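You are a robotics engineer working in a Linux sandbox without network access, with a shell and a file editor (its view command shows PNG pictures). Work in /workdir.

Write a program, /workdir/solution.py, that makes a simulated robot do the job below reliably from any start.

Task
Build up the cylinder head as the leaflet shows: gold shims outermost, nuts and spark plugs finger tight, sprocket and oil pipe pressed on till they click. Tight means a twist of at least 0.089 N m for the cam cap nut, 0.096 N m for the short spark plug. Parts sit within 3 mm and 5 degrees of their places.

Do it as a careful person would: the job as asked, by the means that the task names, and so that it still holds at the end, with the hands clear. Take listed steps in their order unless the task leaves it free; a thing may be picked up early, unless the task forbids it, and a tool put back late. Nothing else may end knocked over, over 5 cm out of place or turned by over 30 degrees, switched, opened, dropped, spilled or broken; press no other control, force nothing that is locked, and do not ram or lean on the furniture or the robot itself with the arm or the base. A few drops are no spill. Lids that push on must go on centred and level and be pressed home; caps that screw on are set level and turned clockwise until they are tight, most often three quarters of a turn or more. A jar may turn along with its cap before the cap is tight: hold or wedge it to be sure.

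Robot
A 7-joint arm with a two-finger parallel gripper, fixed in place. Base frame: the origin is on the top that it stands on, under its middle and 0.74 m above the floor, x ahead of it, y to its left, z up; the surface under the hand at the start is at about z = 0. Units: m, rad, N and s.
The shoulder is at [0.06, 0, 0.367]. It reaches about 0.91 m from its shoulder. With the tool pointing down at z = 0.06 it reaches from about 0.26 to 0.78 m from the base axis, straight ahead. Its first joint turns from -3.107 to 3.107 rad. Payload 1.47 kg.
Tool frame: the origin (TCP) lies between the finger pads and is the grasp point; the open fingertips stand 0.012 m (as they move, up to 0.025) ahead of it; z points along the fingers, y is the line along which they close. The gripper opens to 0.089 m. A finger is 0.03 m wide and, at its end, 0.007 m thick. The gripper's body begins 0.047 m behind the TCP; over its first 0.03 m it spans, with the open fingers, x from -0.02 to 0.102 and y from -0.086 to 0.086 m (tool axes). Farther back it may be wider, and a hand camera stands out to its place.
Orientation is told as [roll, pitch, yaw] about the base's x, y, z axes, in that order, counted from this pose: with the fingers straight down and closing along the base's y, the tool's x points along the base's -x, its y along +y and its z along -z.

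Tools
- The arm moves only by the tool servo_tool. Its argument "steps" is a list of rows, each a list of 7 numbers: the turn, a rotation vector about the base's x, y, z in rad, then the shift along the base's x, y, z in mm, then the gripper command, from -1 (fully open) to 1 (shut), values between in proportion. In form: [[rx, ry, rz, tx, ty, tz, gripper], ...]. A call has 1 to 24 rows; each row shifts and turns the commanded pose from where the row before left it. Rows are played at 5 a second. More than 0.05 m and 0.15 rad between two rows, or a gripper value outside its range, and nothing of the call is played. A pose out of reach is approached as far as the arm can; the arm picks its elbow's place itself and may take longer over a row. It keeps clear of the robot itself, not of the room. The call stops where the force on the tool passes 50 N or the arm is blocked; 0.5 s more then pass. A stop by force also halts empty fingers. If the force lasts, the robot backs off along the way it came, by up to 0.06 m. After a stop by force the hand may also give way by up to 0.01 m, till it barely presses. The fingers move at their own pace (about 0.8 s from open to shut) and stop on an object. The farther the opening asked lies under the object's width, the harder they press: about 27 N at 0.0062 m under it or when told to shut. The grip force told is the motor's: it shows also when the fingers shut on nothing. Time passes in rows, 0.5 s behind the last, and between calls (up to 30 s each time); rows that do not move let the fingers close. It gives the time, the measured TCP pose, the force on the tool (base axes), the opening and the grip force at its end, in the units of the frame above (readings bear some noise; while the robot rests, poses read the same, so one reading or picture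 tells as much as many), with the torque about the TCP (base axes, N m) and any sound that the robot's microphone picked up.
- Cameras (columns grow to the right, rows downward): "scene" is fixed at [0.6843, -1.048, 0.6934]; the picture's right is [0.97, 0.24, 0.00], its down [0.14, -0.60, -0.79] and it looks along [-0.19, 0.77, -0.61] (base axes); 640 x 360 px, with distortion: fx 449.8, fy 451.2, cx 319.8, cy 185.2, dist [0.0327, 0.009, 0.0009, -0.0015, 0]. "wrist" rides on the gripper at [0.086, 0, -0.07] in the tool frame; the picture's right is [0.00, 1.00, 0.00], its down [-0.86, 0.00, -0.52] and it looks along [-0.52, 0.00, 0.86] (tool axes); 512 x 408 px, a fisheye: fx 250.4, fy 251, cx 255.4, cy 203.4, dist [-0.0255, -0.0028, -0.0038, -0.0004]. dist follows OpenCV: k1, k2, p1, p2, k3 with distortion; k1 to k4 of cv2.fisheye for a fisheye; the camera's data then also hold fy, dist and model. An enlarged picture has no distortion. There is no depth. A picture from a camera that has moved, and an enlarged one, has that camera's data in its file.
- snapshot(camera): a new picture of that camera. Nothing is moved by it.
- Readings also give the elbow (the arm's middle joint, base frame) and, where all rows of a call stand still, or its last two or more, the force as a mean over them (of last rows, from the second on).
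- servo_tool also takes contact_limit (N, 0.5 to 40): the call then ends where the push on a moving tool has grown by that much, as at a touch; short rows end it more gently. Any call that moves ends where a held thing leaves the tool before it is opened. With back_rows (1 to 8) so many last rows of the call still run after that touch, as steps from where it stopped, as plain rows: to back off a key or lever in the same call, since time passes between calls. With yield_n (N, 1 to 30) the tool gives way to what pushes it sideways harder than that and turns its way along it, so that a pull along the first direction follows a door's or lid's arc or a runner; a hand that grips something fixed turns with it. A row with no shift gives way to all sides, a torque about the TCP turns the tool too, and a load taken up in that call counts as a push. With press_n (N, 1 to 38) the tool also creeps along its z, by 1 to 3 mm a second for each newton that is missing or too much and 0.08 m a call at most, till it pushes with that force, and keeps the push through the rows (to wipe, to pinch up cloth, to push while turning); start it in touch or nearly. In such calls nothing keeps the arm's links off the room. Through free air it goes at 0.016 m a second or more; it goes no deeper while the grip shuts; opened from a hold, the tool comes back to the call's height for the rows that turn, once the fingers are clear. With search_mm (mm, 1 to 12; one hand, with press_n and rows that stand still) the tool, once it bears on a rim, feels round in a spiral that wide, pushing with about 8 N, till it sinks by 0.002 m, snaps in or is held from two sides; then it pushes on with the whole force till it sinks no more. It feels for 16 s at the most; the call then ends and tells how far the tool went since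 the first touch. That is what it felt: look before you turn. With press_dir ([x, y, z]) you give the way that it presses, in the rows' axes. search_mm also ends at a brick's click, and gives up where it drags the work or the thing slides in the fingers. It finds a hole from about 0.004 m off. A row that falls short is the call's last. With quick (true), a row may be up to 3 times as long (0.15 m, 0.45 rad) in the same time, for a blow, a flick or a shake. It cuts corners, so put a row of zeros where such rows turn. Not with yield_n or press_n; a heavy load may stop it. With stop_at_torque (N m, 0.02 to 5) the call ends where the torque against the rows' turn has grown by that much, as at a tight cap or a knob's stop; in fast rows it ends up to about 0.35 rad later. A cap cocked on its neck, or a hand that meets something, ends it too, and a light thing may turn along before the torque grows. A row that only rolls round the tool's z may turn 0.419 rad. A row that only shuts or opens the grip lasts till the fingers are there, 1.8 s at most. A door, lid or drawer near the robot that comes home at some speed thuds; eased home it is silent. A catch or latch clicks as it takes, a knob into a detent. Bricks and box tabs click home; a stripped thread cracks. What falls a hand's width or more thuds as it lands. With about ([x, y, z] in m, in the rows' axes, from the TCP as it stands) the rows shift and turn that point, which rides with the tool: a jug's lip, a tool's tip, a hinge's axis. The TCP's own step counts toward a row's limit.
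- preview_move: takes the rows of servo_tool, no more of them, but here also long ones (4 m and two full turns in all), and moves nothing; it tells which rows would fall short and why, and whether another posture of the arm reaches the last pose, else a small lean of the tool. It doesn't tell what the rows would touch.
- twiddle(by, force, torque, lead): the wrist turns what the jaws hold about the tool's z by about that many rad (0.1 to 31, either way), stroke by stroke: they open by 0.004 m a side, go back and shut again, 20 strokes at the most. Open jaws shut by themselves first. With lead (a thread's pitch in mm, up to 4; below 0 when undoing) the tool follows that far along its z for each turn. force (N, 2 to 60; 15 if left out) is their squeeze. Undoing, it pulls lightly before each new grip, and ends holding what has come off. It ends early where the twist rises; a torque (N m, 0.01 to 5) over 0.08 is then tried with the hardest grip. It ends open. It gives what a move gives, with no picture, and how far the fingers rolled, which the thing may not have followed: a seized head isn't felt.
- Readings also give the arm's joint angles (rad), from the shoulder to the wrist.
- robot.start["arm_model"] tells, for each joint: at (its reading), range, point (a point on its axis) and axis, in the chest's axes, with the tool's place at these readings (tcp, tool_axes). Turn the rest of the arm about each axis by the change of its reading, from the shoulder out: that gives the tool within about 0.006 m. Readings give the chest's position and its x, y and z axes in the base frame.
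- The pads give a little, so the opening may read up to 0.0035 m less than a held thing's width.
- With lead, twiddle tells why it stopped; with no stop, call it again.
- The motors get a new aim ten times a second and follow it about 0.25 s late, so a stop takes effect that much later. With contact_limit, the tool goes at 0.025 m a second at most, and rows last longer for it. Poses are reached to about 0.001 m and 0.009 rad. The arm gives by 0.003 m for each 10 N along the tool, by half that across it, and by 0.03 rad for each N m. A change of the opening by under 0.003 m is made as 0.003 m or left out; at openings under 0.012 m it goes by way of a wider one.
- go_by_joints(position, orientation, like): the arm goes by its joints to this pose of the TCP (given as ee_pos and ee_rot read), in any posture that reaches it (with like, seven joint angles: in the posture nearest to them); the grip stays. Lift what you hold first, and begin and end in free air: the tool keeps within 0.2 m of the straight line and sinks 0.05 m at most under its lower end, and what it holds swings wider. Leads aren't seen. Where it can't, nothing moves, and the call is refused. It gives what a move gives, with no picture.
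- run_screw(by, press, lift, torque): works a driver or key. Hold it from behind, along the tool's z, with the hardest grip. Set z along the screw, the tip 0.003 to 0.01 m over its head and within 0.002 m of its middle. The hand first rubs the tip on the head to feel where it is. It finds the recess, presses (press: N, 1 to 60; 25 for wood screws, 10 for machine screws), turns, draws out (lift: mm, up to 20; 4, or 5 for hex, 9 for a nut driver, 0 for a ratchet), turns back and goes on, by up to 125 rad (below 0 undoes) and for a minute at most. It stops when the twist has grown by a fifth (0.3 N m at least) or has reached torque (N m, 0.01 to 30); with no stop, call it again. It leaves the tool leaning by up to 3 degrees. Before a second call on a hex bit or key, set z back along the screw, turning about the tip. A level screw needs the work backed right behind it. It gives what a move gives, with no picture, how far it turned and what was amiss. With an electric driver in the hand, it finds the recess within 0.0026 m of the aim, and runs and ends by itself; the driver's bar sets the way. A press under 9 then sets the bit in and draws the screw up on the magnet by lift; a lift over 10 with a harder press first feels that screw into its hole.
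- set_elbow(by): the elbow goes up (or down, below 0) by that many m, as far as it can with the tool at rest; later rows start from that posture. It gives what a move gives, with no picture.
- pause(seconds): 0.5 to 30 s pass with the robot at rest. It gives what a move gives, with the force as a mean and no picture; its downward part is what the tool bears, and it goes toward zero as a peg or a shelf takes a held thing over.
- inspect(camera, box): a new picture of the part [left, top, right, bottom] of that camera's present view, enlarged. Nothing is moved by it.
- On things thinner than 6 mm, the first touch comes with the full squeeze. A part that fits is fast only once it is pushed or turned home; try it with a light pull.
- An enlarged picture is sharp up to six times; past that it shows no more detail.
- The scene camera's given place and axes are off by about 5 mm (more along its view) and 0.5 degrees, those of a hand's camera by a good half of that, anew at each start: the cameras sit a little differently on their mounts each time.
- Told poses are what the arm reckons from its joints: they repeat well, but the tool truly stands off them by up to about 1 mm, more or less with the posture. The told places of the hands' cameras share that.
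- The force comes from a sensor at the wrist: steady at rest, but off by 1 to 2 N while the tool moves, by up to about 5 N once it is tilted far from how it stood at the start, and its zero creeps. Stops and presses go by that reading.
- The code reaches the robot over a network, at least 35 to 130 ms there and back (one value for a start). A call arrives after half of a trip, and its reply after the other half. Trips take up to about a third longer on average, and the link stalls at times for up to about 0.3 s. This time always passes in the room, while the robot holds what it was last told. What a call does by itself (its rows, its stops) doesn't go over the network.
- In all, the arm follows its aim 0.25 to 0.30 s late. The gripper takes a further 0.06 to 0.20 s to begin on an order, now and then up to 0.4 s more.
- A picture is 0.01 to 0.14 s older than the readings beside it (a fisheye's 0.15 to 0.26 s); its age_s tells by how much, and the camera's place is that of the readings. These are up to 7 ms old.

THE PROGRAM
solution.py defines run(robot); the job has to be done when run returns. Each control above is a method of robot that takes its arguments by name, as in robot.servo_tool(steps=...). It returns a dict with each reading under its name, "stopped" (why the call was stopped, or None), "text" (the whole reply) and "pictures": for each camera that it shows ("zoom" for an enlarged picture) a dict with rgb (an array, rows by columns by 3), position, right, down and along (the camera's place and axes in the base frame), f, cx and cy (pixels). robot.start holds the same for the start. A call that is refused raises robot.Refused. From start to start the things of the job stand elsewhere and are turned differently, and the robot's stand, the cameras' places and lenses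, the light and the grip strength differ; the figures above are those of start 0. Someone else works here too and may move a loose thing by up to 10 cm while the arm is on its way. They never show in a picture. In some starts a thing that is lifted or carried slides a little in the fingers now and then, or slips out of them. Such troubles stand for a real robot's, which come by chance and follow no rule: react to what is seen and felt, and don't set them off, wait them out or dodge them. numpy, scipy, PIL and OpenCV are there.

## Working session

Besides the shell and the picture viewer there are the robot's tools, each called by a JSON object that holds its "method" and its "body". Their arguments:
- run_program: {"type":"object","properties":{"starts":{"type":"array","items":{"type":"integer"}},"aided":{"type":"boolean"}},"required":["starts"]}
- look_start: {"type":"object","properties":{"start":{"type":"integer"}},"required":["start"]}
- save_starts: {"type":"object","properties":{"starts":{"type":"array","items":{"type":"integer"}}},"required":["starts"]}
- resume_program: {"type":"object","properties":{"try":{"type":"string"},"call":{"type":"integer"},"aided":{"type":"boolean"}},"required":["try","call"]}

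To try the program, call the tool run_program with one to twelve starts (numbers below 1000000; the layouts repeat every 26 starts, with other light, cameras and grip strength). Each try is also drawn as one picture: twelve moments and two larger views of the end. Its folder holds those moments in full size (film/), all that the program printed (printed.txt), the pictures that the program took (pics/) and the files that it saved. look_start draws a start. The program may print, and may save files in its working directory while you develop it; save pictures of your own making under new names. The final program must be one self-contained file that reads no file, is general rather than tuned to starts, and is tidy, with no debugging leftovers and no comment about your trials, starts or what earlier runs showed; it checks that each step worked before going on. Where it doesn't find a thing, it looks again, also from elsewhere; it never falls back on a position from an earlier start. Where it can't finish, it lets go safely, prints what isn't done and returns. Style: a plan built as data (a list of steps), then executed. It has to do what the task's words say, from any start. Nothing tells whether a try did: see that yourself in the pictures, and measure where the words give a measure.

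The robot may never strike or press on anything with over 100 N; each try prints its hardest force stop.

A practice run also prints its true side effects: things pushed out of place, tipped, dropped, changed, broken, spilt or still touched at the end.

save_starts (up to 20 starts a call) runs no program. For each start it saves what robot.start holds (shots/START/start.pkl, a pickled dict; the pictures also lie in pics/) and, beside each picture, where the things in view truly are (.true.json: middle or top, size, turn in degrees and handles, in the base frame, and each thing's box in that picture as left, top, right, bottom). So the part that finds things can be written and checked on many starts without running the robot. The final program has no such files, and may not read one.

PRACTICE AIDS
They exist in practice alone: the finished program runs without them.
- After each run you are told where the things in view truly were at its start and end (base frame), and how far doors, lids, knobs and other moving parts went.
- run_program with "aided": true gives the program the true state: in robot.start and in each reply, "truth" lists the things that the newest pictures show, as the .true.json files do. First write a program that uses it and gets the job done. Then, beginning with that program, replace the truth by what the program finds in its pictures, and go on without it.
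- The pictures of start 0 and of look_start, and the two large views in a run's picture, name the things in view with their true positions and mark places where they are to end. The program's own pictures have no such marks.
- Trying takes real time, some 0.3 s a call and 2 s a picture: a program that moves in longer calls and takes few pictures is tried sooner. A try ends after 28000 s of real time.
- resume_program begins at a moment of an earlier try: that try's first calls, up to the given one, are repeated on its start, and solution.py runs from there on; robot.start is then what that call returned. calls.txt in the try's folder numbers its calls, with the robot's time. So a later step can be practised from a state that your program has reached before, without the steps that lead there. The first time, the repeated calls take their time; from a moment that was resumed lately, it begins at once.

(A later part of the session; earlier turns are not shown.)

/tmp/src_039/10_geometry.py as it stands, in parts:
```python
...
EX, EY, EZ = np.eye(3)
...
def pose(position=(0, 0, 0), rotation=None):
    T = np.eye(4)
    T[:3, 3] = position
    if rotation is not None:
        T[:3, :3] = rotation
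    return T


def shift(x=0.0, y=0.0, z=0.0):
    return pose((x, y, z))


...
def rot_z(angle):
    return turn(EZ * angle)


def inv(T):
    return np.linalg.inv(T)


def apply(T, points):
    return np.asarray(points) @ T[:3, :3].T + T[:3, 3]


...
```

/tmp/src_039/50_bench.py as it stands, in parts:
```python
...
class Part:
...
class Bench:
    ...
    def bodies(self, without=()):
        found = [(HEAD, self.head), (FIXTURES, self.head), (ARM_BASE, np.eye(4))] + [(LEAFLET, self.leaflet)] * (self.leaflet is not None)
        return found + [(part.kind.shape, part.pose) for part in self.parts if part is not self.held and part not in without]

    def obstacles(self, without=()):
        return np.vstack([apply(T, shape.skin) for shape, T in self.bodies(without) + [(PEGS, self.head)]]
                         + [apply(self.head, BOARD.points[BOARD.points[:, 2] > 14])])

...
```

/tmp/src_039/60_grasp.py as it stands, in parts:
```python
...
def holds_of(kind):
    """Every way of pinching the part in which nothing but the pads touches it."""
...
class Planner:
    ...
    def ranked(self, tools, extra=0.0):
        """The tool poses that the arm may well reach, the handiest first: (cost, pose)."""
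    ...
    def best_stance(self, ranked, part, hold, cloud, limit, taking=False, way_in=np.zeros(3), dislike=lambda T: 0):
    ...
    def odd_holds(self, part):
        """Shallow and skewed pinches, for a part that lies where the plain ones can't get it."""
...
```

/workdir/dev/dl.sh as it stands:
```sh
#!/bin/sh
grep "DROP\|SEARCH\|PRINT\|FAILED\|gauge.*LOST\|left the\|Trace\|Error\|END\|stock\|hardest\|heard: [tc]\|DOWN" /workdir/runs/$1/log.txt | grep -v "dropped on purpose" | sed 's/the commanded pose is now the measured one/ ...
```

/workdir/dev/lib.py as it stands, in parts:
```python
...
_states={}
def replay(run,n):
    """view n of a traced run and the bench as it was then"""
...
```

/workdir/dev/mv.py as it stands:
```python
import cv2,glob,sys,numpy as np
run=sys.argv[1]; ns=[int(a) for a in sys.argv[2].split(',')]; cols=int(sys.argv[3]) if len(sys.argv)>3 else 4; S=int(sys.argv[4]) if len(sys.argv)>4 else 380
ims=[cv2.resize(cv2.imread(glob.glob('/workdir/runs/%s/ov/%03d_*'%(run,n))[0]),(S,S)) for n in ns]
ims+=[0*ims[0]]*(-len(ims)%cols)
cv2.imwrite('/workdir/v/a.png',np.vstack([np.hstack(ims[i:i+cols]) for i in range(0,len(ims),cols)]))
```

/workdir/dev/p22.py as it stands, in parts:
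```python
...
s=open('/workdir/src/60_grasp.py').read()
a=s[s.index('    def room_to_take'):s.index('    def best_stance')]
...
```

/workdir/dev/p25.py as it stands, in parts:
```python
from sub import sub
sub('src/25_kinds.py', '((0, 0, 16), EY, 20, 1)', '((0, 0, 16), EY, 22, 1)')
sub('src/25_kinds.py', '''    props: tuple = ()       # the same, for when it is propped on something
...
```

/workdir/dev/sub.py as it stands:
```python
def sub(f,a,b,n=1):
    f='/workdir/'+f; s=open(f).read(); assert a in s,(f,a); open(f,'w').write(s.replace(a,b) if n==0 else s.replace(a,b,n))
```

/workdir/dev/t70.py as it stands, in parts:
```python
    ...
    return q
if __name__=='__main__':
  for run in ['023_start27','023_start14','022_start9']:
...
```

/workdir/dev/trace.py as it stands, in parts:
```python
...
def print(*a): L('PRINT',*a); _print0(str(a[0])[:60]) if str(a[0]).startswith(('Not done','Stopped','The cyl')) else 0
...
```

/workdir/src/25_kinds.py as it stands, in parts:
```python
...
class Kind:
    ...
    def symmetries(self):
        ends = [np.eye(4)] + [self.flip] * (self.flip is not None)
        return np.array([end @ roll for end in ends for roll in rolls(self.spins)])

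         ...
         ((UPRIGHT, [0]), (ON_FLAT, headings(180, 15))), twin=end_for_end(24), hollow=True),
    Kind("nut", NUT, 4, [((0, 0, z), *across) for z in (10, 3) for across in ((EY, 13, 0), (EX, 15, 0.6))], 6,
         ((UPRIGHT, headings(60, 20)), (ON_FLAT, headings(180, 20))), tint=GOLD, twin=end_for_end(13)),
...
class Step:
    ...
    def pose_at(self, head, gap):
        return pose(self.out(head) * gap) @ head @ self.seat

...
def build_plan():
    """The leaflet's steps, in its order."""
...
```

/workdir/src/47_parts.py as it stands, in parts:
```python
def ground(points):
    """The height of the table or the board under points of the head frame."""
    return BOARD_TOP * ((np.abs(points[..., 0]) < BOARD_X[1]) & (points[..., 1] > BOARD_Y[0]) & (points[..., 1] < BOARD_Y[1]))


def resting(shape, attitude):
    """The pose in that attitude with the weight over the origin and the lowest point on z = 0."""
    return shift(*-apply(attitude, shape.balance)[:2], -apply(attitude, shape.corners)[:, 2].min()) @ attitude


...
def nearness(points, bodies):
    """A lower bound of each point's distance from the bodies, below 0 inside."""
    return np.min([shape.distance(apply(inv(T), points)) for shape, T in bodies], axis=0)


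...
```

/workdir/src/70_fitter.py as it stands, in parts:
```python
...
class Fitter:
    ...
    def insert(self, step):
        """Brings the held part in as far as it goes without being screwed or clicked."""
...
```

```bash
cd /workdir; for s in 118 122; do echo == $s; dev/dl.sh 040_start$s 170 | head -60; done
```

```text
== 118
  37.8 stock cap(-169,115,24 z1.0) cap(-157,31,24 z1.0) tapp(-356,-64,11 z1.0) nut(-265,10,21 z1.0) tapp(-205,196,13 z-0.0) tapp(14,161,26 z1.0) tapp(-44,-141,11 z1.0) nu
 178.9 PLAN tappet at (78, 0) (-204.5,197.6,13.9)z0.01 DOWN c3.5 w27 -19/0 o37 > 60/0 o37 at (-416.5,-11.9,30.8) 8s
 350.7    said ['heard: thud', 'stopped in row 6: the held thing left the tool; '] at (-75.0,-14.0,176.8) F (-0.3,0.3,-0.8) w0.0
 350.7 PRINT blue shim at (22, 0): it slipped out of the fingers
 364.6 SEARCH blue shim False (-75.1,-14.2,154.5)z1.00 pics 62 0.06/0.97(21.9,-0.1,83.8) 0.06/0.83(77.0,0.0,84.0) 0.05/0.86(22.1,-0.1,83.0)  24s
 382.7 stock cap(-169,115,24 z1.0) cap(-157,31,24 z1.0) nut(-265,10,21 z1.0) nut(-147,-144,6 z0.0) nut(-330,38,21 z1.0) nut(107,162,21 z1.0) plug(128,-60,23 z0.0) blue(-1
 391.9 PRINT blue shim at (22, 0): there is no way to take the blue shim
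 428.7 PRINT blue shim at (22, 0): there is no way to take the blue shim
 466.5 PRINT blue shim at (22, 0): there is no way to take the blue shim
 503.2 PRINT blue shim at (22, 0): there is no way to take the blue shim
 535.0 PRINT blue shim at (22, 0): there is no way to take the blue shim
 565.5 PRINT blue shim at (22, 0): there is no way to take the blue shim
 595.6 PRINT blue shim at (22, 0): there is no way to take the blue shim
 625.2 PRINT blue shim at (22, 0): there is no way to take the blue shim
 660.7 PRINT blue shim at (22, 0): there is no way to take the blue shim
 693.0 PRINT blue shim at (22, 0): there is no way to take the blue shim
 729.8 PRINT blue shim at (22, 0): there is no way to take the blue shim
 766.5 PRINT blue shim at (22, 0): there is no way to take the blue shim
 803.3 PRINT blue shim at (22, 0): there is no way to take the blue shim
 834.8 PRINT blue shim at (22, 0): there is no way to take the blue shim
 872.6 PRINT blue shim at (22, 0): there is no way to take the blue shim
 909.2 PRINT blue shim at (22, 0): there is no way to take the blue shim
 943.8 PRINT blue shim at (22, 0): there is no way to take the blue shim
 974.4 PRINT blue shim at (22, 0): there is no way to take the blue shim
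1011.2 PRINT blue shim at (22, 0): there is no way to take the blue shim
1011.2 PRINT Stopped: too many tries came to nothing.
1040.4 PRINT Not done: blue shim at (22, 0); gold shim at (78, 0); camshaft at (0, 0); cap at (-50, 0); cap at (50, 0); nut at (-50, -23); nut at (-50, 23); nut at (50, -
1040.4 END real 1884s
== 122
  39.7 stock cap(-316,191,16 z1.0) tapp(-302,-121,26 z1.0) cap(-142,150,24 z1.0) tapp(-230,83,26 z1.0) tapp(4,-143,11 z1.0) nut(-318,77,21 z1.0) nut(-96,-143,6 z1.0) nut(
 145.8 PLAN tappet at (22, 0) (-303.5,-120.9,26.9)z1.00 DOWN c1.7 w27 30/0 o37 > 20/0 o37 at (-206.0,96.1,53.7) 10s
 422.9 PLAN nut at (-50, -23) (-374.6,0.9,6.5)z1.00 DOWN c2.1 w13 30/0 o23 > 20/0 o23 at (-149.1,125.2,47.9) 2s
 455.2 PLAN nut at (-50, -23) (-318.4,77.5,21.7)z1.00 DOWN c1.4 w13 10/0 o23 > 10/0 o23 at (-206.5,96.0,45.7) 3s
 467.4    said ['stopped in row 4: the held thing left the tool; '] at (-205.1,96.3,104.3) F (-0.1,-0.1,0.4) w0.0
 467.4 PRINT nut at (-50, -23): it slipped out of the fingers
 474.9 stock nut(-96,-143,6 z1.0) nut(-150,124,21 z1.0) plug(170,-109,25 z0.0) nut(-246,144,21 z1.0) plug(166,97,22 z-0.0) nut(-263,89,21 z1.0) shims ['g', 'b', 'g', 'b']
 662.1    said ['stopped in row 6: the held thing left the tool; '] at (-70.3,35.9,164.7) F (0.1,-0.4,0.0) w0.0
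 662.1 PRINT nut at (-50, 23): it slipped out of the fingers
 677.8 SEARCH nut False (-70.6,35.7,140.4)z1.00 pics 113 0.05/0.44(108.5,0.5,110.9) 0.05/0.42(108.4,0.5,110.9) 0.05/0.49(92.6,2.4,105.1)  49s
 710.8 stock nut(-96,-143,6 z1.0) nut(-150,124,21 z1.0) plug(170,-109,25 z0.0) plug(166,97,22 z-0.0) nut(-45,86,21 z0.0) shims ['g', 'b', 'g', 'b'] 1s
 718.2 PLAN nut at (-50, 23) (-96.1,-143.7,6.5)z1.00 DOWN c1.4 w13 0/0 o23 > 0/0 o23 at (-125.8,213.4,28.0) 3s
 750.8 PRINT nut at (-50, 23): there is no way to take the nut
 965.7 PRINT nut at (50, -23): it does not catch the thread
 986.5 PRINT nut at (50, -23): there is no way to take the nut
1015.3 PLAN nut at (50, -23) (-90.0,215.9,6.5)z-1.00 DOWN c10.1 w15 -10/0 o25 > 52/0 o25 at (-206.6,187.6,32.0) 3s
1052.6 PRINT nut at (50, -23): there is no way to take the nut
1080.4 PRINT nut at (50, -23): there is no way to take the nut
1110.2 PLAN nut at (50, -23) (-208.3,195.2,6.4)z-0.00 DOWN c3.8 w15 0/0 o25 > 61/0 o25 at (-165.1,-85.9,42.0) 4s
1316.2 PRINT nut at (50, 23): there is no way to take the nut
1344.5 PRINT nut at (50, 23): there is no way to take the nut
1373.4 PRINT nut at (50, 23): there is no way to take the nut
1405.6 PRINT nut at (50, 23): there is no way to take the nut
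1436.4 PRINT nut at (50, 23): there is no way to take the nut
1468.8 PRINT nut at (50, 23): there is no way to take the nut
1501.2 PRINT nut at (50, 23): there is no way to take the nut
1534.1 PRINT nut at (50, 23): there is no way to take the nut
1565.6 PRINT nut at (50, 23): there is no way to take the nut
1597.0 PRINT nut at (50, 23): there is no way to take the nut
1627.3 PRINT nut at (50, 23): there is no way to take the nut
1656.5 PRINT nut at (50, 23): there is no way to take the nut
1687.0 PRINT nut at (50, 23): there is no way to take the nut
1716.1 PRINT nut at (50, 23): there is no way to take the nut
1746.3 PRINT nut at (50, 23): there is no way to take the nut
1776.7 PRINT nut at (50, 23): there is no way to take the nut
1807.7 PRINT nut at (50, 23): there is no way to take the nut
1838.7 PRINT nut at (50, 23): there is no way to take the nut
1871.4 PRINT nut at (50, 23): there is no way to take the nut
1903.0 PRINT nut at (50, 23): there is no way to take the nut
1903.0 PRINT Stopped: too many tries came to nothing.
1929.4 PRINT Not done: nut at (50, 23); spacer at (108, 0); sprocket at (122, 0); oil pipe at (0, 35); plug at (-50, -64); plug at (50, -64)
1929.4 END real 3447s
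```

```bash
cd /workdir; awk '$1>345 && $1<470' runs/040_start118/log.txt | cut -c1-260 | head -30; echo; awk '$1>660 && $1<1130' runs/040_start122/log.txt | grep -v "  seat\|track\|grip\|said\|route" | cut -c1-220 | head -70; awk '$1>1300 && $1<1380' runs/040_start122/log.txt | cut -c1-220
```

```text
 347.5   grip w22.0 0.98 dhand(-0.0,0.4,-0.0) (0.0,-0.1,0.0) 
 350.7    said ['heard: thud', 'stopped in row 6: the held thing left the tool; the commanded pose is now the measured one'] at (-75.0,-14.0,176.8) F (-0.3,0.3,-0.8) w0.0
 350.7 PRINT blue shim at (22, 0): it slipped out of the fingers
 364.6 SEARCH blue shim False (-75.1,-14.2,154.5)z1.00 pics 62 0.06/0.97(21.9,-0.1,83.8) 0.06/0.83(77.0,0.0,84.0) 0.05/0.86(22.1,-0.1,83.0)  24s
 382.7   verify 0.22 0.95 0.71 0.97 0.81 dropped 0
 382.7 stock cap(-169,115,24 z1.0) cap(-157,31,24 z1.0) nut(-265,10,21 z1.0) nut(-147,-144,6 z0.0) nut(-330,38,21 z1.0) nut(107,162,21 z1.0) plug(128,-60,23 z0.0) blue(-123,-22,21 z0.9) plug(-119,-20,51 z1.0) shims ['g', 'b', 'g', 'b'] 2s
 391.9 examine blue shim True (-123.9,-22.8,20.7)z0.90 moved (0.5,-0.2,-1.2) ev 13 10 16 17 16 23 es 26/0.95 23/0.85 23/0.89 26/0.95 26/0.91 
 391.9 PLAN blue shim at (22, 0) (-123.9,-22.8,20.7)z0.90 NONE 35s
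 391.9 PRINT blue shim at (22, 0): there is no way to take the blue shim
 428.7 examine blue shim True (-123.9,-22.5,20.0)z0.91 moved (-0.2,0.0,-0.6) ev 17 13 17 18 14 15 es 26/0.96 27/0.94 24/0.93 27/0.95 25/0.91 27/0.92 
 428.7 PLAN blue shim at (22, 0) (-123.9,-22.5,20.0)z0.91 NONE 32s
 428.7 PRINT blue shim at (22, 0): there is no way to take the blue shim
 466.5 examine blue shim True (-123.7,-22.8,20.3)z0.90 moved (0.3,0.2,0.3) ev 18 17 18 18 16 13 es 26/0.96 29/0.97 28/0.97 27/0.97 26/0.94 24/0.87 
 466.5 PLAN blue shim at (22, 0) (-123.7,-22.8,20.3)z0.90 NONE 38s
 466.5 PRINT blue shim at (22, 0): there is no way to take the blue shim

 662.1 PRINT nut at (-50, 23): it slipped out of the fingers
 677.8 SEARCH nut False (-70.6,35.7,140.4)z1.00 pics 113 0.05/0.44(108.5,0.5,110.9) 0.05/0.42(108.4,0.5,110.9) 0.05/0.49(92.6,2.4,105.1)  49s
 710.8   verify 0.92 0.47 0.34 dropped 0
 710.8 stock nut(-96,-143,6 z1.0) nut(-150,124,21 z1.0) plug(170,-109,25 z0.0) plug(166,97,22 z-0.0) nut(-45,86,21 z0.0) shims ['g', 'b', 'g', 'b'] 1s
 718.2 examine nut True (-96.1,-143.7,6.5)z1.00 moved (-0.2,0.7,0.0) ev 62 63 24 28 32 73 es 107/0.95 106/0.94 4/0.42 30/0.55 18/0.49 
 718.2 ASIDE nut at (-50, 23) (-96.1,-143.7,6.5)z1.00 c1.4 w13 0/0 to (-125.8,213.4,28.0)
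 718.2 PLAN nut at (-50, 23) (-96.1,-143.7,6.5)z1.00 DOWN c1.4 w13 0/0 o23 > 0/0 o23 at (-125.8,213.4,28.0) 3s
 744.9   set down 0.33/0.98/0.46/0.29/0.98/0.99/0.98/0.99
 750.8 examine nut True (-45.6,87.3,21.2)z0.00 moved (-0.5,-0.4,-0.3) ev 80 74 3 17 67 78 es 109/0.96 109/0.96 -19/0.30 7/0.44 
 750.8 PLAN nut at (-50, 23) (-45.6,87.3,21.2)z0.00 NONE 22s
 750.8 PRINT nut at (-50, 23): there is no way to take the nut
 779.5 examine nut True (-120.3,215.6,6.6)z1.00 moved (-0.3,0.0,0.1) ev 86 84 26 33 37 69 es 110/0.96 110/0.96 10/0.45 15/0.47 36/0.60 
 779.5 PLAN nut at (-50, 23) (-120.3,215.6,6.6)z1.00 seat c0.1 w13 0/0 o23 > 0/0 o23 at (-50.0,23.0,157.7) 0s
 798.7   push True gap 6.6 aside 0.6 F (-0.2,-0.8,0.3)
 938.0   gauge views 1 best 0.75 head 0.73 gap 0.0 aside 0.2 
 944.3 examine nut True (-148.0,123.9,21.8)z1.00 moved (0.8,2.4,0.3) ev 86 86 27 24 35 69 es 110/0.97 111/0.97 11/0.46 7/0.44 17/0.49 
 944.3 PLAN nut at (50, -23) (-148.0,123.9,21.8)z1.00 seat c0.1 w13 0/0 o23 > 0/0 o23 at (50.0,-23.0,157.7) 0s
 963.7   push True gap 4.8 aside 0.3 F (-0.4,-0.4,0.2)
 965.7 PRINT nut at (50, -23): it does not catch the thread
 980.7   set down 0.97/0.97/0.97/0.24/0.96/0.97/0.81/0.97
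 986.5 examine nut True (-45.5,86.6,21.6)z0.00 moved (0.7,0.1,0.3) ev 68 69 7 10 68 78 es 110/0.96 110/0.96 -14/0.33 -3/0.38 
 986.5 PLAN nut at (50, -23) (-45.5,86.6,21.6)z0.00 NONE 20s
 986.5 PRINT nut at (50, -23): there is no way to take the nut
1015.3 examine nut True (-90.0,215.9,6.5)z-1.00 moved (-0.6,0.2,0.0) ev 85 84 32 22 30 68 es 110/0.96 109/0.96 18/0.49 -0/0.40 31/0.57 
1015.3 ASIDE nut at (50, -23) (-90.0,215.9,6.5)z-1.00 c10.1 w15 -10/0 to (-206.6,187.6,32.0)
1015.3 PLAN nut at (50, -23) (-90.0,215.9,6.5)z-1.00 DOWN c10.1 w15 -10/0 o25 > 52/0 o25 at (-206.6,187.6,32.0) 3s
1045.6   set down 1.00/1.00/0.97/0.82/1.00/1.00/0.43/1.00
1052.6 examine nut True (-45.9,87.4,21.9)z0.00 moved (-0.8,-0.4,0.3) ev 86 85 5 5 67 77 es 109/0.96 109/0.96 -24/0.28 -11/0.34 
1052.6 PLAN nut at (50, -23) (-45.9,87.4,21.9)z0.00 NONE 21s
1052.6 PRINT nut at (50, -23): there is no way to take the nut
1080.4 examine nut True (-45.7,87.3,22.0)z0.00 moved (0.1,0.2,0.2) ev 76 64 1 25 68 78 es 109/0.96 110/0.96 -16/0.32 17/0.49 
1080.4 PLAN nut at (50, -23) (-45.7,87.3,22.0)z0.00 NONE 21s
1080.4 PRINT nut at (50, -23): there is no way to take the nut
1110.2 examine nut True (-208.3,195.2,6.4)z-0.00 moved (4.6,1.8,-0.1) ev -8 81 4 5 7 -17 es -8/0.36 112/0.97 -15/0.32 -5/0.37 
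1110.2 ASIDE nut at (50, -23) (-208.3,195.2,6.4)z-0.00 c3.8 w15 0/0 to (-165.1,-85.9,42.0)
1110.2 PLAN nut at (50, -23) (-208.3,195.2,6.4)z-0.00 DOWN c3.8 w15 0/0 o25 > 61/0 o25 at (-165.1,-85.9,42.0) 4s
1308.6    said ['fingers rolled: 16.179', 'strokes: 8', 'stopped: the twist at the wrist rose to the torque asked for'] at (49.6,-23.2,149.8) F (-0.3,-0.1,-0.2) w21.3
1309.7   gauge views 1 best 0.86 head 0.92 gap -0.0 aside 0.1 
1316.2 examine nut True (-45.8,87.1,21.5)z0.00 moved (0.2,-0.1,-0.5) ev 83 84 3 24 65 78 es 108/0.95 108/0.95 -22/0.29 14/0.48 
1316.2 PLAN nut at (50, 23) (-45.8,87.1,21.5)z0.00 NONE 21s
1316.2 PRINT nut at (50, 23): there is no way to take the nut
1344.5 examine nut True (-45.7,87.0,21.7)z0.00 moved (0.1,0.1,0.2) ev 87 87 2 26 68 78 es 111/0.97 111/0.97 -17/0.32 14/0.48 
1344.5 PLAN nut at (50, 23) (-45.7,87.0,21.7)z0.00 NONE 21s
1344.5 PRINT nut at (50, 23): there is no way to take the nut
1373.4 examine nut True (-45.8,87.3,22.0)z0.00 moved (-0.3,-0.1,0.3) ev 87 85 7 26 68 77 es 109/0.96 110/0.96 -21/0.29 15/0.48 
1373.4 PLAN nut at (50, 23) (-45.8,87.3,22.0)z0.00 NONE 24s
1373.4 PRINT nut at (50, 23): there is no way to take the nut
```

```bash
cd /workdir; ls runs/040_start118/ov | sed -n 76,82p | tr '\n' ' '; ls runs/040_start122/ov | tail -4; python3 dev/mv.py 040_start118 76,77,78 3 420; cp v/a.png v/b.png; N=$(ls runs/040_start122/ov | tail -1 | cut -c1-3); python3 dev/mv.py 040_start122 $((10#$N-1)),$((10#$N)),$((10#$N-2)) 3 420; python3 -c "
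import cv2,numpy as np
cv2.imwrite('v/a.png',np.vstack([cv2.imread('v/b.png'),cv2.imread('v/a.png')]))"
```

```text
079_examine.jpg 080_examine.jpg 081_examine.jpg 082_examine.jpg 083_examine.jpg 084_examine.jpg 085_examine.jpg 201_examine.jpg
202_examine.jpg
203_examine.jpg
204_examine.jpg
```

View /workdir/v/a.png

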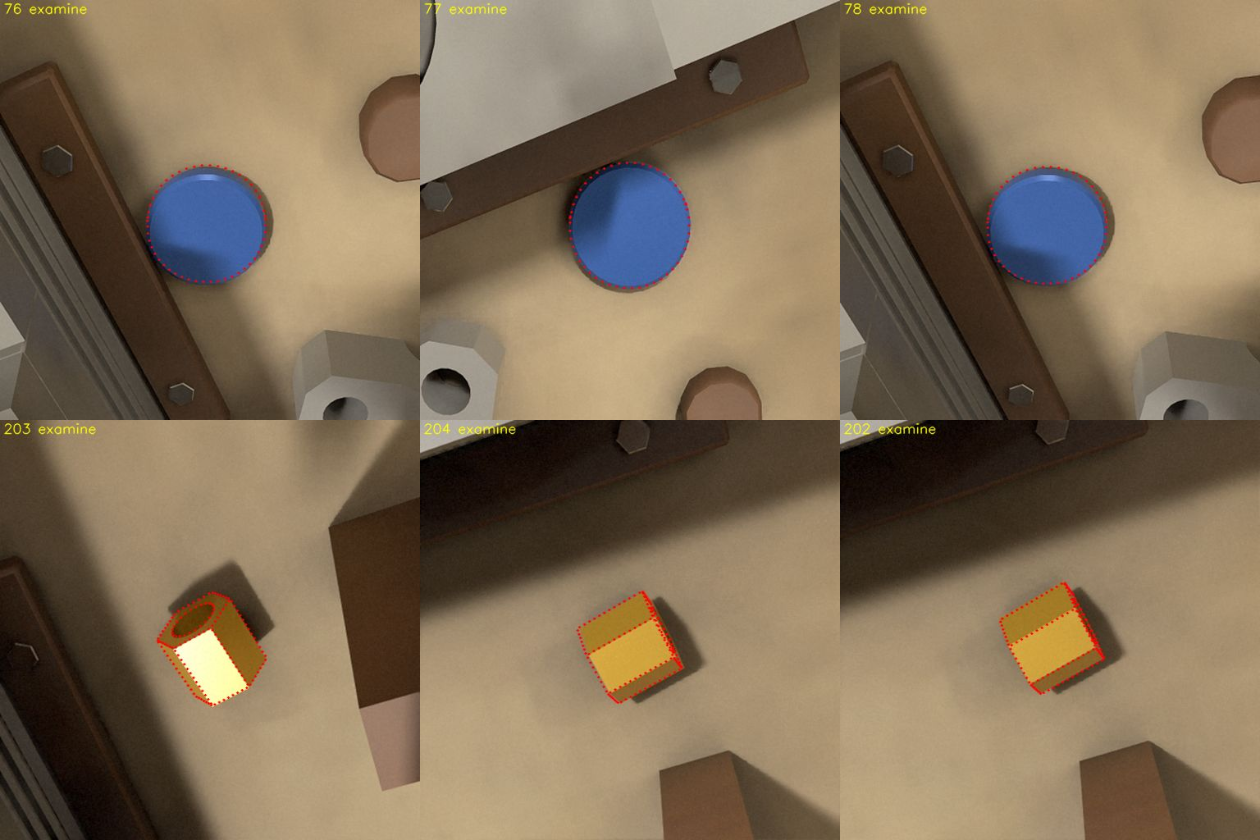

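```bash
cd /workdir; head -5 runs/040_start118/log.txt | cut -c1-600; grep " stock" runs/040_start118/log.txt | cut -c1-500; cat dev/t84.py; cat dev/par.sh; for s in 110 111 112 116 121; do echo == $s; dev/dl.sh 040_start$s 130 | head -40; done
```

```text
/workdir/runs/040_start118
  17.2 head (507.6,328.9,0.0) 90.0 0.88/0.88/0.91/0.88
  37.8   verify 0.35 0.02 -0.00 0.02 0.43 0.40 0.35 0.36 dropped 0
  37.8 stock cap(-169,115,24 z1.0) cap(-157,31,24 z1.0) tapp(-356,-64,11 z1.0) nut(-265,10,21 z1.0) tapp(-205,196,13 z-0.0) tapp(14,161,26 z1.0) tapp(-44,-141,11 z1.0) nut(-148,-143,6 z0.0) nut(-330,38,21 z1.0) nut(107,162,21 z1.0) plug(128,-60,23 z0.0) shims ['g', 'b', 'g', 'b'] 159s
  73.5 examine tappet True (-45.2,-141.5,12.3)z1.00 moved (0.4,-0.5,0.4) ev 142 131 36 29 44 24 es 179/0.95 176/0.94 -15/0.35 -11/0.36 2/0.41 -36/0.26 
  37.8 stock cap(-169,115,24 z1.0) cap(-157,31,24 z1.0) tapp(-356,-64,11 z1.0) nut(-265,10,21 z1.0) tapp(-205,196,13 z-0.0) tapp(14,161,26 z1.0) tapp(-44,-141,11 z1.0) nut(-148,-143,6 z0.0) nut(-330,38,21 z1.0) nut(107,162,21 z1.0) plug(128,-60,23 z0.0) shims ['g', 'b', 'g', 'b'] 159s
 382.7 stock cap(-169,115,24 z1.0) cap(-157,31,24 z1.0) nut(-265,10,21 z1.0) nut(-147,-144,6 z0.0) nut(-330,38,21 z1.0) nut(107,162,21 z1.0) plug(128,-60,23 z0.0) blue(-123,-22,21 z0.9) plug(-119,-20,51 z1.0) shims ['g', 'b', 'g', 'b'] 2s
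from lib import *
import time,re
def lean(T): return '%d/%d'%(np.degrees(np.arctan2(T[2,0],-T[2,2])),np.degrees(np.arcsin(T[2,1])))
def desc(m): 
    if m is None: return 'NONE'
    h=m.hold; w=h.width; tip=apply(h.tool,(0,0,finger_reach(w)))
    return 'c%.1f (hold %.1f pick %.1f put %.1f) w%d skew%.0f o%.0f %s>%s tip%s'%(m.cost,h.cost,m.pick.cost,m.put.cost,w,h.skew,m.pick.opening,lean(m.pick.tool),lean(m.put.tool),tip.round(1))
CASES=[('036_start56',145,'plug',(259,-117)),('032_start5',162,'plug',(251,-48)),('032_start5',166,'plug',(270,-57)),('032_start5',170,'plug',(0,0)),('032_start5',180,'plug',(274,-52)),('032_start5',187,'plug',(245,-44)),('032_start5',193,'plug',(262,-48))]
def find(run,pat):
    import os
    L=open('/workdir/runs/%s/log.txt'%run).read().split('\n'); return L
def case(run,kind,uv):
    replay(run,1)
    for n,d in enumerate(_states[run],1):
        for k,T,f,l in d['parts']:
            if k==kind and l and np.linalg.norm(apply(inv(d['head'])@T,KINDS[k].shape.centre)[:2]-uv)<2.5 and d['held'] is None and (d['parts'][-1][0]): return n
CASES=[('036_start56','plug',(258.8,-116.8)),('032_start5','plug',(251.5,-48.3)),('032_start5','plug',(269.9,-57.7)),('032_start5','plug',(274.4,-52.7)),('032_start5','plug',(245.2,-44.5)),('032_start5','plug',(262,-48.7)),
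 ('033_start9','plug',(364.9,-78.7)),('034_start23','plug',(263.9,-125.3)),('031_start4','plug',(256.7,-170.1)),('031_start4','cap',(-107.5,63.8)),('033_start11','tappet',(-70,202.3)),('033_start11','tappet',(-267.1,202)),('034_start25','nut',(72.3,188.6)),('036_start65','tappet',(-289.3,-149.3))]
from lib import _states
for i in map(int,sys.argv[1:]):
    run,kind,uv=CASES[i]; n=case(run,kind,np.array(uv))
    if n is None: print(i,'no state'); continue
    v,b=replay(run,n); pl=Planner(b)
    part=min((p for p in b.parts if p.kind.name==kind),key=lambda p:np.linalg.norm(apply(inv(b.head),p.centre)[:2]-uv))
    step=next(s for s in build_plan() if s.kind is part.kind and not any(p.fitted and p.kind is s.kind and s.has_reached(b.head,p.pose,10) for p in b.parts))
    t=time.time(); print(i,run,n,kind,uv,'r %.0f'%np.linalg.norm((part.centre-b.arm.shoulder)[:2]))
    print('    plain',desc(pl.to_bench(part,step,holds_of(part.kind),None)),'%.0fs'%(time.time()-t)); t=time.time()
    H=pl.odd_holds(part); t1=time.time()
    print('    odd  ',desc(pl.to_bench(part,step,H,None)),len(H),'%.0f+%.0fs'%(t1-t,time.time()-t1),flush=True)
#!/bin/sh
export OMP_NUM_THREADS=1 OPENBLAS_NUM_THREADS=1
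python3 $1 0 1 3 4 5 6 7 13 18 > /tmp/a.txt 2>&1 & python3 $1 8 9 10 11 12 15 24 20 34 > /tmp/b.txt 2>&1; wait; cat /tmp/a.txt /tmp/b.txt
== 110
  39.9 stock cap(-386,133,9 z-1.0) cap(15,214,9 z-1.0) tapp(-213,14,26 z1.0) plug(-27,-144,8 z-0.0) tapp(-167,126,26 z1.0) nut(-25
 170.8 stock cap(-386,133,9 z-1.0) cap(15,214,9 z-1.0) plug(-27,-144,8 z-0.0) nut(-258,32,21 z1.0) nut(-261,85,21 z1.0) nut(41,-13
 170.8 PRINT tappet at (22, 0): it is not as it was
 215.3 PLAN tappet at (78, 0) (-367.5,-141.7,13.5)z0.00 DOWN c2.4 w27 -19/0 o37 > 50/0 o37 at (365.5,157.5,34.5) 12s
 437.1 PLAN cap at (-50, 0) (-387.5,132.6,10.0)z-1.00 DOWN c15.1 w18 -29/0 o28 > -20/0 o28 at (-420.5,-41.9,32.3) 2s
 468.3 PLAN cap at (-50, 0) (14.7,214.0,9.5)z-1.00 DOWN c13.9 w64 0/0 o74 > 0/0 o74 at (135.0,125.0,37.3) 3s
 507.6 PLAN cap at (-50, 0) (-420.0,-41.2,10.3)z-1.00 DOWN c9.2 w64 -10/0 o74 > 59/0 o74 at (-429.6,-37.5,24.9) 3s
 540.0 PLAN cap at (-50, 0) (135.3,124.5,24.6)z-1.00 DOWN c13.8 w64 0/0 o74 > 0/0 o74 at (135.0,125.0,37.3) 4s
 569.3 PLAN cap at (-50, 0) (134.7,125.5,24.8)z-1.00 DOWN c13.8 w64 0/0 o74 > 0/0 o74 at (135.0,125.0,37.3) 4s
 602.5 PLAN cap at (-50, 0) (-421.6,-39.3,9.7)z0.00 DOWN c2.9 w64 39/0 o74 > -22/0 o74 at (-422.8,-50.7,25.9) 2s
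 642.8 PLAN cap at (-50, 0) (135.2,126.0,24.4)z-1.00 DOWN c13.8 w64 0/0 o74 > 0/0 o74 at (135.0,125.0,37.3) 6s
 711.2 PLAN cap at (50, 0) (134.3,125.0,24.7)z-1.00 DOWN c9.6 w64 0/0 o74 > 62/0 o74 at (-424.7,-67.3,28.1) 3s
 747.6 PLAN cap at (50, 0) (-424.7,-67.9,8.9)z-0.00 DOWN c2.8 w64 -10/0 o74 > 60/0 o74 at (-429.2,-64.7,25.8) 3s
 810.5 PLAN nut at (-50, -23) (-261.9,84.9,21.7)z1.00 DOWN c1.8 w13 -19/0 o23 > -10/0 o23 at (-420.8,-42.9,31.8) 3s
1000.9 PLAN nut at (-50, 23) (41.3,-137.7,7.0)z-0.00 DOWN c3.8 w15 0/0 o25 > 61/0 o25 at (-298.6,-96.4,42.0) 4s
1040.4 PLAN nut at (-50, 23) (-288.0,181.9,6.3)z-0.00 DOWN c10.2 w15 -30/0 o23 > -20/0 o25 at (-196.7,-93.6,45.4) 2s
1400.5 PLAN nut at (50, 23) (-194.0,-102.0,22.1)z-0.00 DOWN c3.7 w15 0/0 o25 > 61/0 o25 at (-298.6,-96.4,42.0) 3s
1455.2 PRINT nut at (50, 23): it does not catch the thread
1474.5 PLAN nut at (50, 23) (-420.8,-70.4,6.9)z-1.00 DOWN c9.7 w15 59/0 o25 > -10/0 o25 at (141.5,113.9,44.2) 3s
1507.5 PLAN nut at (50, 23) (140.7,124.5,21.5)z0.00 DOWN c4.0 w15 0/0 o25 > 61/0 o25 at (-298.6,-96.4,42.0) 4s
1803.5 PLAN plug at (-50, -64) (-27.5,-144.8,10.5)z-0.00 DOWN c1.9 w12 0/-14 o20 > 0/0 o22 at (-425.5,-91.0,33.0) 10s
1865.2    said ['stopped in row 3: the held thing left the tool; '] at (-67.6,-62.9,152.7) F (-0.2,-0.3,0.1) w0.0
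1865.2 PRINT plug at (-50, -64): it slipped out of the fingers
2010.2 stock plug(286,-106,24 z0.1) shims ['g', 'b', 'g', 'b'] 22s
2041.6 PLAN plug at (50, -64) (286.6,-106.1,26.7)z0.05 DOWN c2.9 w74 -19/2 o84 > -4/0 o84 at (-428.7,-68.9,25.2) 11s
2070.5 PRINT plug at (50, -64): it is not as it was
2070.5 PLAN plug at (50, -64) (286.8,-105.9,26.8)z0.05 DOWN c3.0 w13 12/0 o23 > 9/0 o23 at (101.3,133.9,45.8) 9s
2247.8 PRINT The cylinder head is built up.
2247.8 END real 3713s
== 111
  40.9 stock cap(-233,114,24 z1.0) cap(-293,150,24 z1.0) plug(151,-70,24 z0.0) tapp(-35,86,26 z1.0) tapp(-116,79,27 z1.0) nut(-150
 127.4 stock cap(-233,114,24 z1.0) cap(-293,150,24 z1.0) plug(151,-70,24 z0.0) tapp(-35,86,26 z1.0) nut(-150,-103,21 z1.0) nut(-36
 127.4 PRINT tappet at (-22, 0): it is not as it was
 450.3    said ['stopped in row 12: the held thing left the tool; '] at (-22.2,32.3,161.1) F (0.2,-0.1,0.7) w13.2
 450.3 PRINT cap at (50, 0): it slipped out of the fingers
 466.1 SEARCH cap False (-22.5,32.6,147.4)z1.00 pics 94 0.00/0.46(67.6,10.7,73.2) 0.00/0.40(2.4,4.0,87.8) -0.01/0.37(65.6,4.7,76.5
 504.1 stock plug(413,-33,10 z-0.0) nut(-150,-103,21 z1.0) nut(-361,57,6 z1.0) nut(-352,93,6 z0.0) nut(133,182,6 z1.0) plug(193,-1
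 514.7 PLAN cap at (50, 0) (-82.6,129.3,24.6)z-1.00 DOWN c13.9 w64 -10/0 o68 > 51/0 o74 at (-233.8,121.4,41.0) 10s
 563.0 PLAN cap at (50, 0) (-237.1,122.0,24.2)z-0.00 DOWN c2.8 w64 -10/0 o74 > 52/0 o74 at (-232.6,129.2,42.8) 2s
 608.3    said ['stopped in row 3: the held thing left the tool; '] at (-236.0,127.8,90.0) F (-0.1,-0.5,0.2) w48.5
 608.3 PRINT cap at (50, 0): it slipped out of the fingers
 616.2 stock plug(413,-33,10 z-0.0) nut(-150,-103,21 z1.0) nut(-361,57,6 z1.0) nut(-352,93,6 z0.0) nut(133,182,6 z1.0) plug(193,-1
 831.4 PLAN nut at (-50, 23) (-361.0,59.1,6.6)z1.00 DOWN c1.6 w13 10/0 o23 > 10/0 o23 at (-162.4,-97.4,45.7) 2s
 866.0 PLAN nut at (-50, 23) (132.9,183.2,6.3)z1.00 DOWN c2.2 w13 -10/0 o23 > -9/0 o23 at (152.0,-92.6,44.6) 2s
 898.9 PLAN nut at (-50, 23) (-352.5,94.2,6.7)z0.00 DOWN c8.7 w15 20/0 o25 > 20/0 o25 at (-111.4,213.3,30.0) 2s
1263.7 PLAN nut at (50, 23) (-105.3,214.4,6.8)z0.00 DOWN c3.7 w15 0/0 o25 > 61/0 o25 at (-165.0,-85.9,42.0) 3s
1755.1    said ['stopped in row 3: the held thing left the tool; '] at (393.8,-13.0,80.4) F (1.2,0.3,-0.3) w0.0
1755.1 PRINT plug at (50, -64): it slipped out of the fingers
1769.5 stock plug(407,-28,13 z0.1) shims ['g', 'b', 'g', 'b'] 3s
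1779.3 PLAN plug at (50, -64) (407.7,-29.3,10.5)z0.02 DOWN c1.2 w12 -1/0 o22 > 0/0 o22 at (-266.2,135.8,45.0) 17s
1845.5    said ['stopped in row 3: the held thing left the tool; '] at (-253.1,124.7,93.0) F (0.8,-0.5,-0.6) w0.0
1845.5 PRINT plug at (50, -64): it slipped out of the fingers
1856.3 stock plug(-235,126,27 z0.1) shims ['g', 'b', 'g', 'b'] 2s
1865.7 PLAN plug at (50, -64) (-236.1,126.9,25.4)z0.00 DOWN c1.3 w12 9/0 o22 > 9/0 o22 at (-365.2,214.9,29.7) 19s
2060.1 PRINT The cylinder head is built up.
2060.1 END real 3627s
== 112
  39.0 stock cap(-172,151,24 z1.0) tapp(-317,129,26 z1.0) nut(-325,67,21 z1.0) cap(-103,111,24 z1.0) nut(-364,4,6 z1.0) nut(-240,1
 112.0 PLAN tappet at (-22, 0) (-114.6,-159.8,13.5)z-0.00 DOWN c3.0 w27 0/0 o37 > 61/0 o37 at (425.2,-30.9,31.8) 8s
 154.5 PLAN tappet at (-22, 0) (-1.2,-155.3,13.6)z0.00 DOWN c2.5 w27 -9/0 o37 > 60/0 o37 at (380.8,-89.9,31.9) 7s
 194.1 PLAN tappet at (-22, 0) (-255.4,-160.1,13.5)z0.00 DOWN c8.0 w27 20/0 o37 > 10/0 o37 at (409.1,72.9,31.7) 8s
 294.8 PLAN tappet at (78, 0) (392.7,72.4,9.8)z0.05 DOWN c3.1 w27 27/4 o37 > -32/0 o37 at (425.4,70.6,38.0) 9s
 330.6 PLAN tappet at (78, 0) (427.7,71.0,12.0)z-1.00 DOWN c8.8 w27 -29/0 o37 > 39/0 o37 at (412.8,-2.8,31.3) 3s
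 365.7 PLAN tappet at (78, 0) (417.8,-8.0,13.4)z0.00 DOWN c2.4 w27 -19/0 o37 > 50/0 o37 at (-290.5,142.6,49.5) 16s
 660.7 PLAN nut at (-50, -23) (-364.1,4.0,6.5)z1.00 DOWN c1.5 w13 20/0 o23 > 19/0 o23 at (-308.8,143.6,44.7) 3s
 707.6 stock nut(-315,139,21 z1.0) nut(-240,100,21 z1.0) plug(210,-117,24 z-0.0) plug(424,72,10 z0.0) nut(84,106,21 z1.0) nut(-262
 707.6 PRINT nut at (-50, -23): it is not as it was
1506.9 PLAN plug at (-50, -64) (210.0,-117.2,24.8)z-0.03 DOWN c2.4 w74 0/-1 o84 > 0/0 o84 at (-291.1,131.1,36.0) 32s
1868.2 PRINT The cylinder head is built up.
1868.2 END real 3487s
== 116
  39.8 stock cap(-208,70,24 z1.0) nut(-323,44,21 z1.0) nut(-334,77,21 z1.0) tapp(-354,-93,11 z1.0) nut(-330,132,21 z1.0) tapp(-275
1147.2 PLAN plug at (-50, -64) (276.3,-114.9,22.2)z0.06 DOWN c3.5 w74 29/0 o84 > 0/0 o84 at (-418.4,-9.6,24.4) 20s
1363.8 stock plug(284,117,25 z0.0) shims ['g', 'b', 'g', 'b'] 27s
1393.9 PLAN plug at (50, -64) (284.5,116.2,25.3)z0.00 DOWN c3.0 w13 0/-11 o23 > 0/0 o23 at (-420.0,-86.3,33.0) 16s
1580.8 PRINT The cylinder head is built up.
1580.8 END real 3054s
== 121
  41.3 stock cap(-170,83,24 z1.0) cap(-220,168,19 z0.9) plug(388,122,9 z0.0) tapp(-137,-93,26 z1.0) tapp(-137,-143,12 z1.0) nut(-3
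 170.0 PLAN tappet at (78, 0) (-35.8,-150.0,13.1)z0.01 DOWN c2.5 w27 -19/0 o37 > 50/0 o37 at (-290.1,215.0,34.5) 9s
 440.2 PLAN nut at (-50, -23) (-310.2,10.7,21.2)z1.00 DOWN c1.6 w13 19/0 o23 > 19/0 o23 at (-223.5,140.4,46.8) 2s
 469.9 PLAN nut at (-50, -23) (-320.1,59.6,21.4)z1.00 DOWN c1.5 w13 20/0 o23 > 19/0 o23 at (153.6,-93.8,44.7) 4s
 489.6 stock plug(388,122,9 z0.0) nut(-224,139,21 z1.0) nut(-299,-125,21 z1.0) plug(36,85,25 z0.0) nut(142,109,21 z1.0) nut(-258,9
 489.6 PRINT nut at (-50, -23): it is not as it was
 678.2 PLAN nut at (-50, 23) (-299.8,-125.3,21.5)z1.00 DOWN c2.1 w13 19/0 o21 > 19/0 o23 at (-143.1,111.8,44.7) 2s
1317.2 PLAN plug at (-50, -64) (387.6,120.5,10.1)z0.00 DOWN c2.4 w12 -30/0 o22 > -20/0 o22 at (-130.9,119.8,45.5) 10s
1359.9 PLAN plug at (-50, -64) (35.8,85.6,25.8)z0.02 DOWN c2.9 w12 -11/-14 o17 > -10/0 o22 at (432.0,-34.3,33.7) 14s
1554.0 PLAN plug at (50, -64) (-141.2,122.4,23.9)z-0.01 DOWN c1.2 w12 0/0 o22 > 0/0 o22 at (-224.6,140.3,45.0) 21s
1750.2 PRINT The cylinder head is built up.
1750.2 END real 3136s
```

```bash
cd /workdir/dev; python3 - <<'EOF'
import sys; sys.path.insert(0,'.')
from sub import sub
sub('src/25_kinds.py','''for across in ((EY, 13, 0), (EX, 15, 0.6))], 6,''','''for across in ((EY, 13, 0), (EX, 15, 0.6))] + [((0, 0, 6.5), EZ, 13, 0.8)], 6,''')
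EOF
cat > t87.py <<'EOF'
from lib import *
import time,lib
# MC of dropped parts near the head: is there a pick?
RUNS=['040_start110','040_start111','040_start112','040_start116','040_start121','039_start30','039_start31','039_start35','039_start49','039_start39','039_start37','039_start51']
STAGE={'tappet':2,'blue shim':6,'cap':10,'nut':13,'spacer':15,'sprocket':16,'oil pipe':17,'plug':19}
base={}
def bench_for(run,kind):
    if run not in base:
        v,b=replay(run,20); base[run]=b; lib._states.clear()
    b=base[run]; plan=build_plan(); k=STAGE[kind]; b.held=None
    b.parts=[Part(s.kind,s.pose_at(b.head,0),True) for s in plan[:k]]
    b.parts+=[Part(s.kind,b.head@s.kind.homes[0],looks=1) for s in plan[k+1:] if len(s.kind.homes)==1]
    return b,plan[k]
def sample(kind,seed):
    rng=np.random.default_rng(seed); run=RUNS[rng.integers(len(RUNS))]; b,step=bench_for(run,kind); K=step.kind
    while 1:
        uv=rng.uniform((-175,-160),(200,150)); att,_=K.rests[rng.integers(len(K.rests))]
        T=shift(*uv,ground(uv))@resting(K.shape,rot_z(rng.uniform(0,7))@att); pts=apply(T,K.shape.skin)
        if np.ptp(ground(pts))>0: continue
        gap=nearness(apply(b.head,pts),b.bodies()).min()
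        if gap>0 and rng.random()<np.exp(-gap/25): break
    part=Part(K,b.head@T,looks=1); b.parts.append(part); return run,b,step,part
def has_pick(pl,part,holds):
    cloud=pl.bench.obstacles([part])
    for hold in sorted(holds,key=lambda h:h.cost):
        st=pl.best_stance(pl.ranked(part.pose@part.kind.symmetries@hold.tool),part,hold,cloud,np.inf,taking=True)
        if st: return st
if __name__=='__main__':
  for kind in sys.argv[3:]:
    kind=kind.replace('_',' '); bad=odd=0; t0=time.time(); seeds=range(int(sys.argv[1]),int(sys.argv[2]))
    for seed in seeds:
        run,b,step,part=sample(kind,seed); pl=Planner(b); T=inv(b.head)@part.pose
        if has_pick(pl,part,holds_of(part.kind)): continue
        st=has_pick(pl,part,pl.odd_holds(part)); odd+=1; bad+=st is None
        print(kind,seed,run,apply(T,part.kind.shape.centre).round(),'z',T[:3,2].round(1),'x',T[:3,0].round(1),'odd %.1f'%st.cost if st else 'NONE',flush=True)
    print('==',kind,len(seeds),'odd',odd,'none',bad,'%.0fs'%(time.time()-t0),flush=True)
EOF
export OMP_NUM_THREADS=1 OPENBLAS_NUM_THREADS=1
(timeout 560 python3 t87.py 0 60 nut blue_shim spacer > /tmp/a.txt 2>&1 &) ; timeout 560 python3 t87.py 0 50 cap tappet plug > /tmp/b.txt 2>&1; sleep 1; cat /tmp/a.txt /tmp/b.txt
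```

```text
nut 1 039_start30 [ 181. -115.   21.] z [0.9 0.3 0. ] x [-0.2  0.5 -0.9] odd 3.5
nut 5 039_start49 [128.  -0.  21.] z [-0.4  0.9  0. ] x [-0.5 -0.2 -0.9] NONE
nut 7 039_start51 [122.  33.  21.] z [0.8 0.6 0. ] x [-0.3  0.4 -0.9] odd 3.6
nut 14 040_start111 [-46.  74.  21.] z [ 0.9 -0.5  0. ] x [ 0.2  0.4 -0.9] odd 3.7
nut 15 039_start51 [131. -53.  21.] z [1.  0.3 0. ] x [-0.2  0.5 -0.9] odd 3.0
nut 21 040_start116 [ -92. -103.   21.] z [0.9 0.4 0. ] x [-0.2  0.5 -0.9] odd 3.0
nut 31 039_start31 [198.  19.  21.] z [0.5 0.8 0. ] x [-0.4  0.3 -0.9] odd 3.3
nut 38 040_start112 [-69.  81.  21.] z [0.6 0.8 0. ] x [-0.4  0.3 -0.9] odd 3.0
nut 45 039_start51 [23. 77. 21.] z [ 0.8 -0.6  0. ] x [ 0.3  0.4 -0.9] odd 3.1
nut 46 039_start31 [155.  -5.  21.] z [ 0.8 -0.7  0. ] x [ 0.3  0.4 -0.9] odd 3.8
nut 53 039_start39 [113. -70.  21.] z [-0.5  0.9  0. ] x [-0.4 -0.3 -0.9] odd 3.1
== nut 60 odd 11 none 1 221s
blue shim 0 039_start37 [  7. 116.  17.] z [0. 0. 1.] x [1.  0.3 0. ] NONE
blue shim 4 039_start49 [ 29. 120.  17.] z [0. 0. 1.] x [-1.  -0.2  0. ] NONE
blue shim 14 040_start111 [ 69. 141.  17.] z [0. 0. 1.] x [-0.5  0.9  0. ] NONE
blue shim 16 039_start31 [  74. -109.   17.] z [0. 0. 1.] x [-0.9  0.4  0. ] NONE
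blue shim 35 040_start111 [ -3. 130.  17.] z [0. 0. 1.] x [0.9 0.3 0. ] NONE
blue shim 36 040_start121 [-26. 117.  17.] z [0. 0. 1.] x [-0.9  0.3  0. ] NONE
blue shim 37 040_start111 [ -6. 144.  17.] z [0. 0. 1.] x [0.9 0.4 0. ] NONE
blue shim 38 040_start112 [-81.  63.  17.] z [0. 0. 1.] x [-0.3 -1.   0. ] NONE
blue shim 52 039_start51 [ 31. 140.  17.] z [0. 0. 1.] x [-0.9  0.3  0. ] NONE
== blue shim 60 odd 9 none 9 193s
spacer 5 039_start49 [128.  -0.  29.] z [-0.4  0.9  0. ] x [-0.  0. -1.] odd 5.3
spacer 14 040_start111 [-46.  74.  29.] z [ 0.9 -0.5  0. ] x [ 0. -0. -1.] odd 3.5
spacer 17 039_start49 [131. -36.  20.] z [0. 0. 1.] x [0.1 1.  0. ] odd 3.2
cap 1 039_start30 [  7. 143.  24.] z [ 0.4 -0.9  0. ] x [0.9 0.4 0. ] odd 0.4
cap 4 039_start49 [ 17. 142.  24.] z [ 0.5 -0.8  0. ] x [0.8 0.5 0. ] odd 1.9
cap 7 039_start51 [ 16. 102.  24.] z [-0.9 -0.5  0. ] x [ 0.5 -0.9  0. ] odd 4.4
cap 9 039_start30 [ 94. 123.  24.] z [ 0.1 -1.   0. ] x [1.  0.1 0. ] odd 0.4
cap 11 040_start111 [-86.  88.  24.] z [ 0.8 -0.6  0. ] x [0.6 0.8 0. ] odd 0.3
cap 14 040_start111 [-151.   41.   24.] z [0.3 0.9 0. ] x [-0.9  0.3  0. ] odd 0.3
cap 32 039_start37 [-2. 91. 24.] z [ 0.4 -0.9  0. ] x [0.9 0.4 0. ] odd 3.2
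cap 42 040_start111 [-11. 106.  24.] z [-1.  -0.2  0. ] x [ 0.2 -1.   0. ] odd 1.2
cap 45 039_start51 [140.  64.  24.] z [ 0.4 -0.9  0. ] x [0.9 0.4 0. ] odd 0.1
cap 46 039_start31 [155.  -6.  24.] z [-0.7 -0.8  0. ] x [ 0.8 -0.7  0. ] odd 3.6
== cap 50 odd 10 none 0 99s
tappet 4 039_start49 [ 20. 145.  28.] z [0.8 0.5 0. ] x [-0.3  0.4 -0.9] NONE
tappet 5 039_start49 [-12. 142.  27.] z [0. 0. 1.] x [ 0.9 -0.4  0. ] NONE
tappet 9 039_start30 [ 97. 124.  28.] z [1.  0.1 0. ] x [-0.1  0.5 -0.9] odd 2.6
tappet 22 039_start39 [ -3. 146.  27.] z [0. 0. 1.] x [ 0.9 -0.4  0. ] NONE
tappet 32 039_start37 [ 0. 93. 28.] z [0.9 0.4 0. ] x [-0.2  0.5 -0.9] odd 4.1
tappet 35 040_start111 [ -3. 130.  27.] z [0. 0. 1.] x [0.9 0.3 0. ] NONE
tappet 36 040_start121 [-26. 117.  27.] z [0. 0. 1.] x [-0.9  0.3  0. ] NONE
tappet 37 040_start111 [ -6. 144.  27.] z [0. 0. 1.] x [0.3 1.  0. ] NONE
tappet 45 039_start51 [15. 79. 28.] z [-0.5 -0.9  0. ] x [ 0.4 -0.3 -0.9] odd 4.1
== tappet 50 odd 9 none 6 406s
plug 5 039_start49 [124.   8.  25.] z [-0.4  0.9  0. ] x [-0.5 -0.2 -0.9] NONE
== plug 50 odd 1 none 1 44s
```

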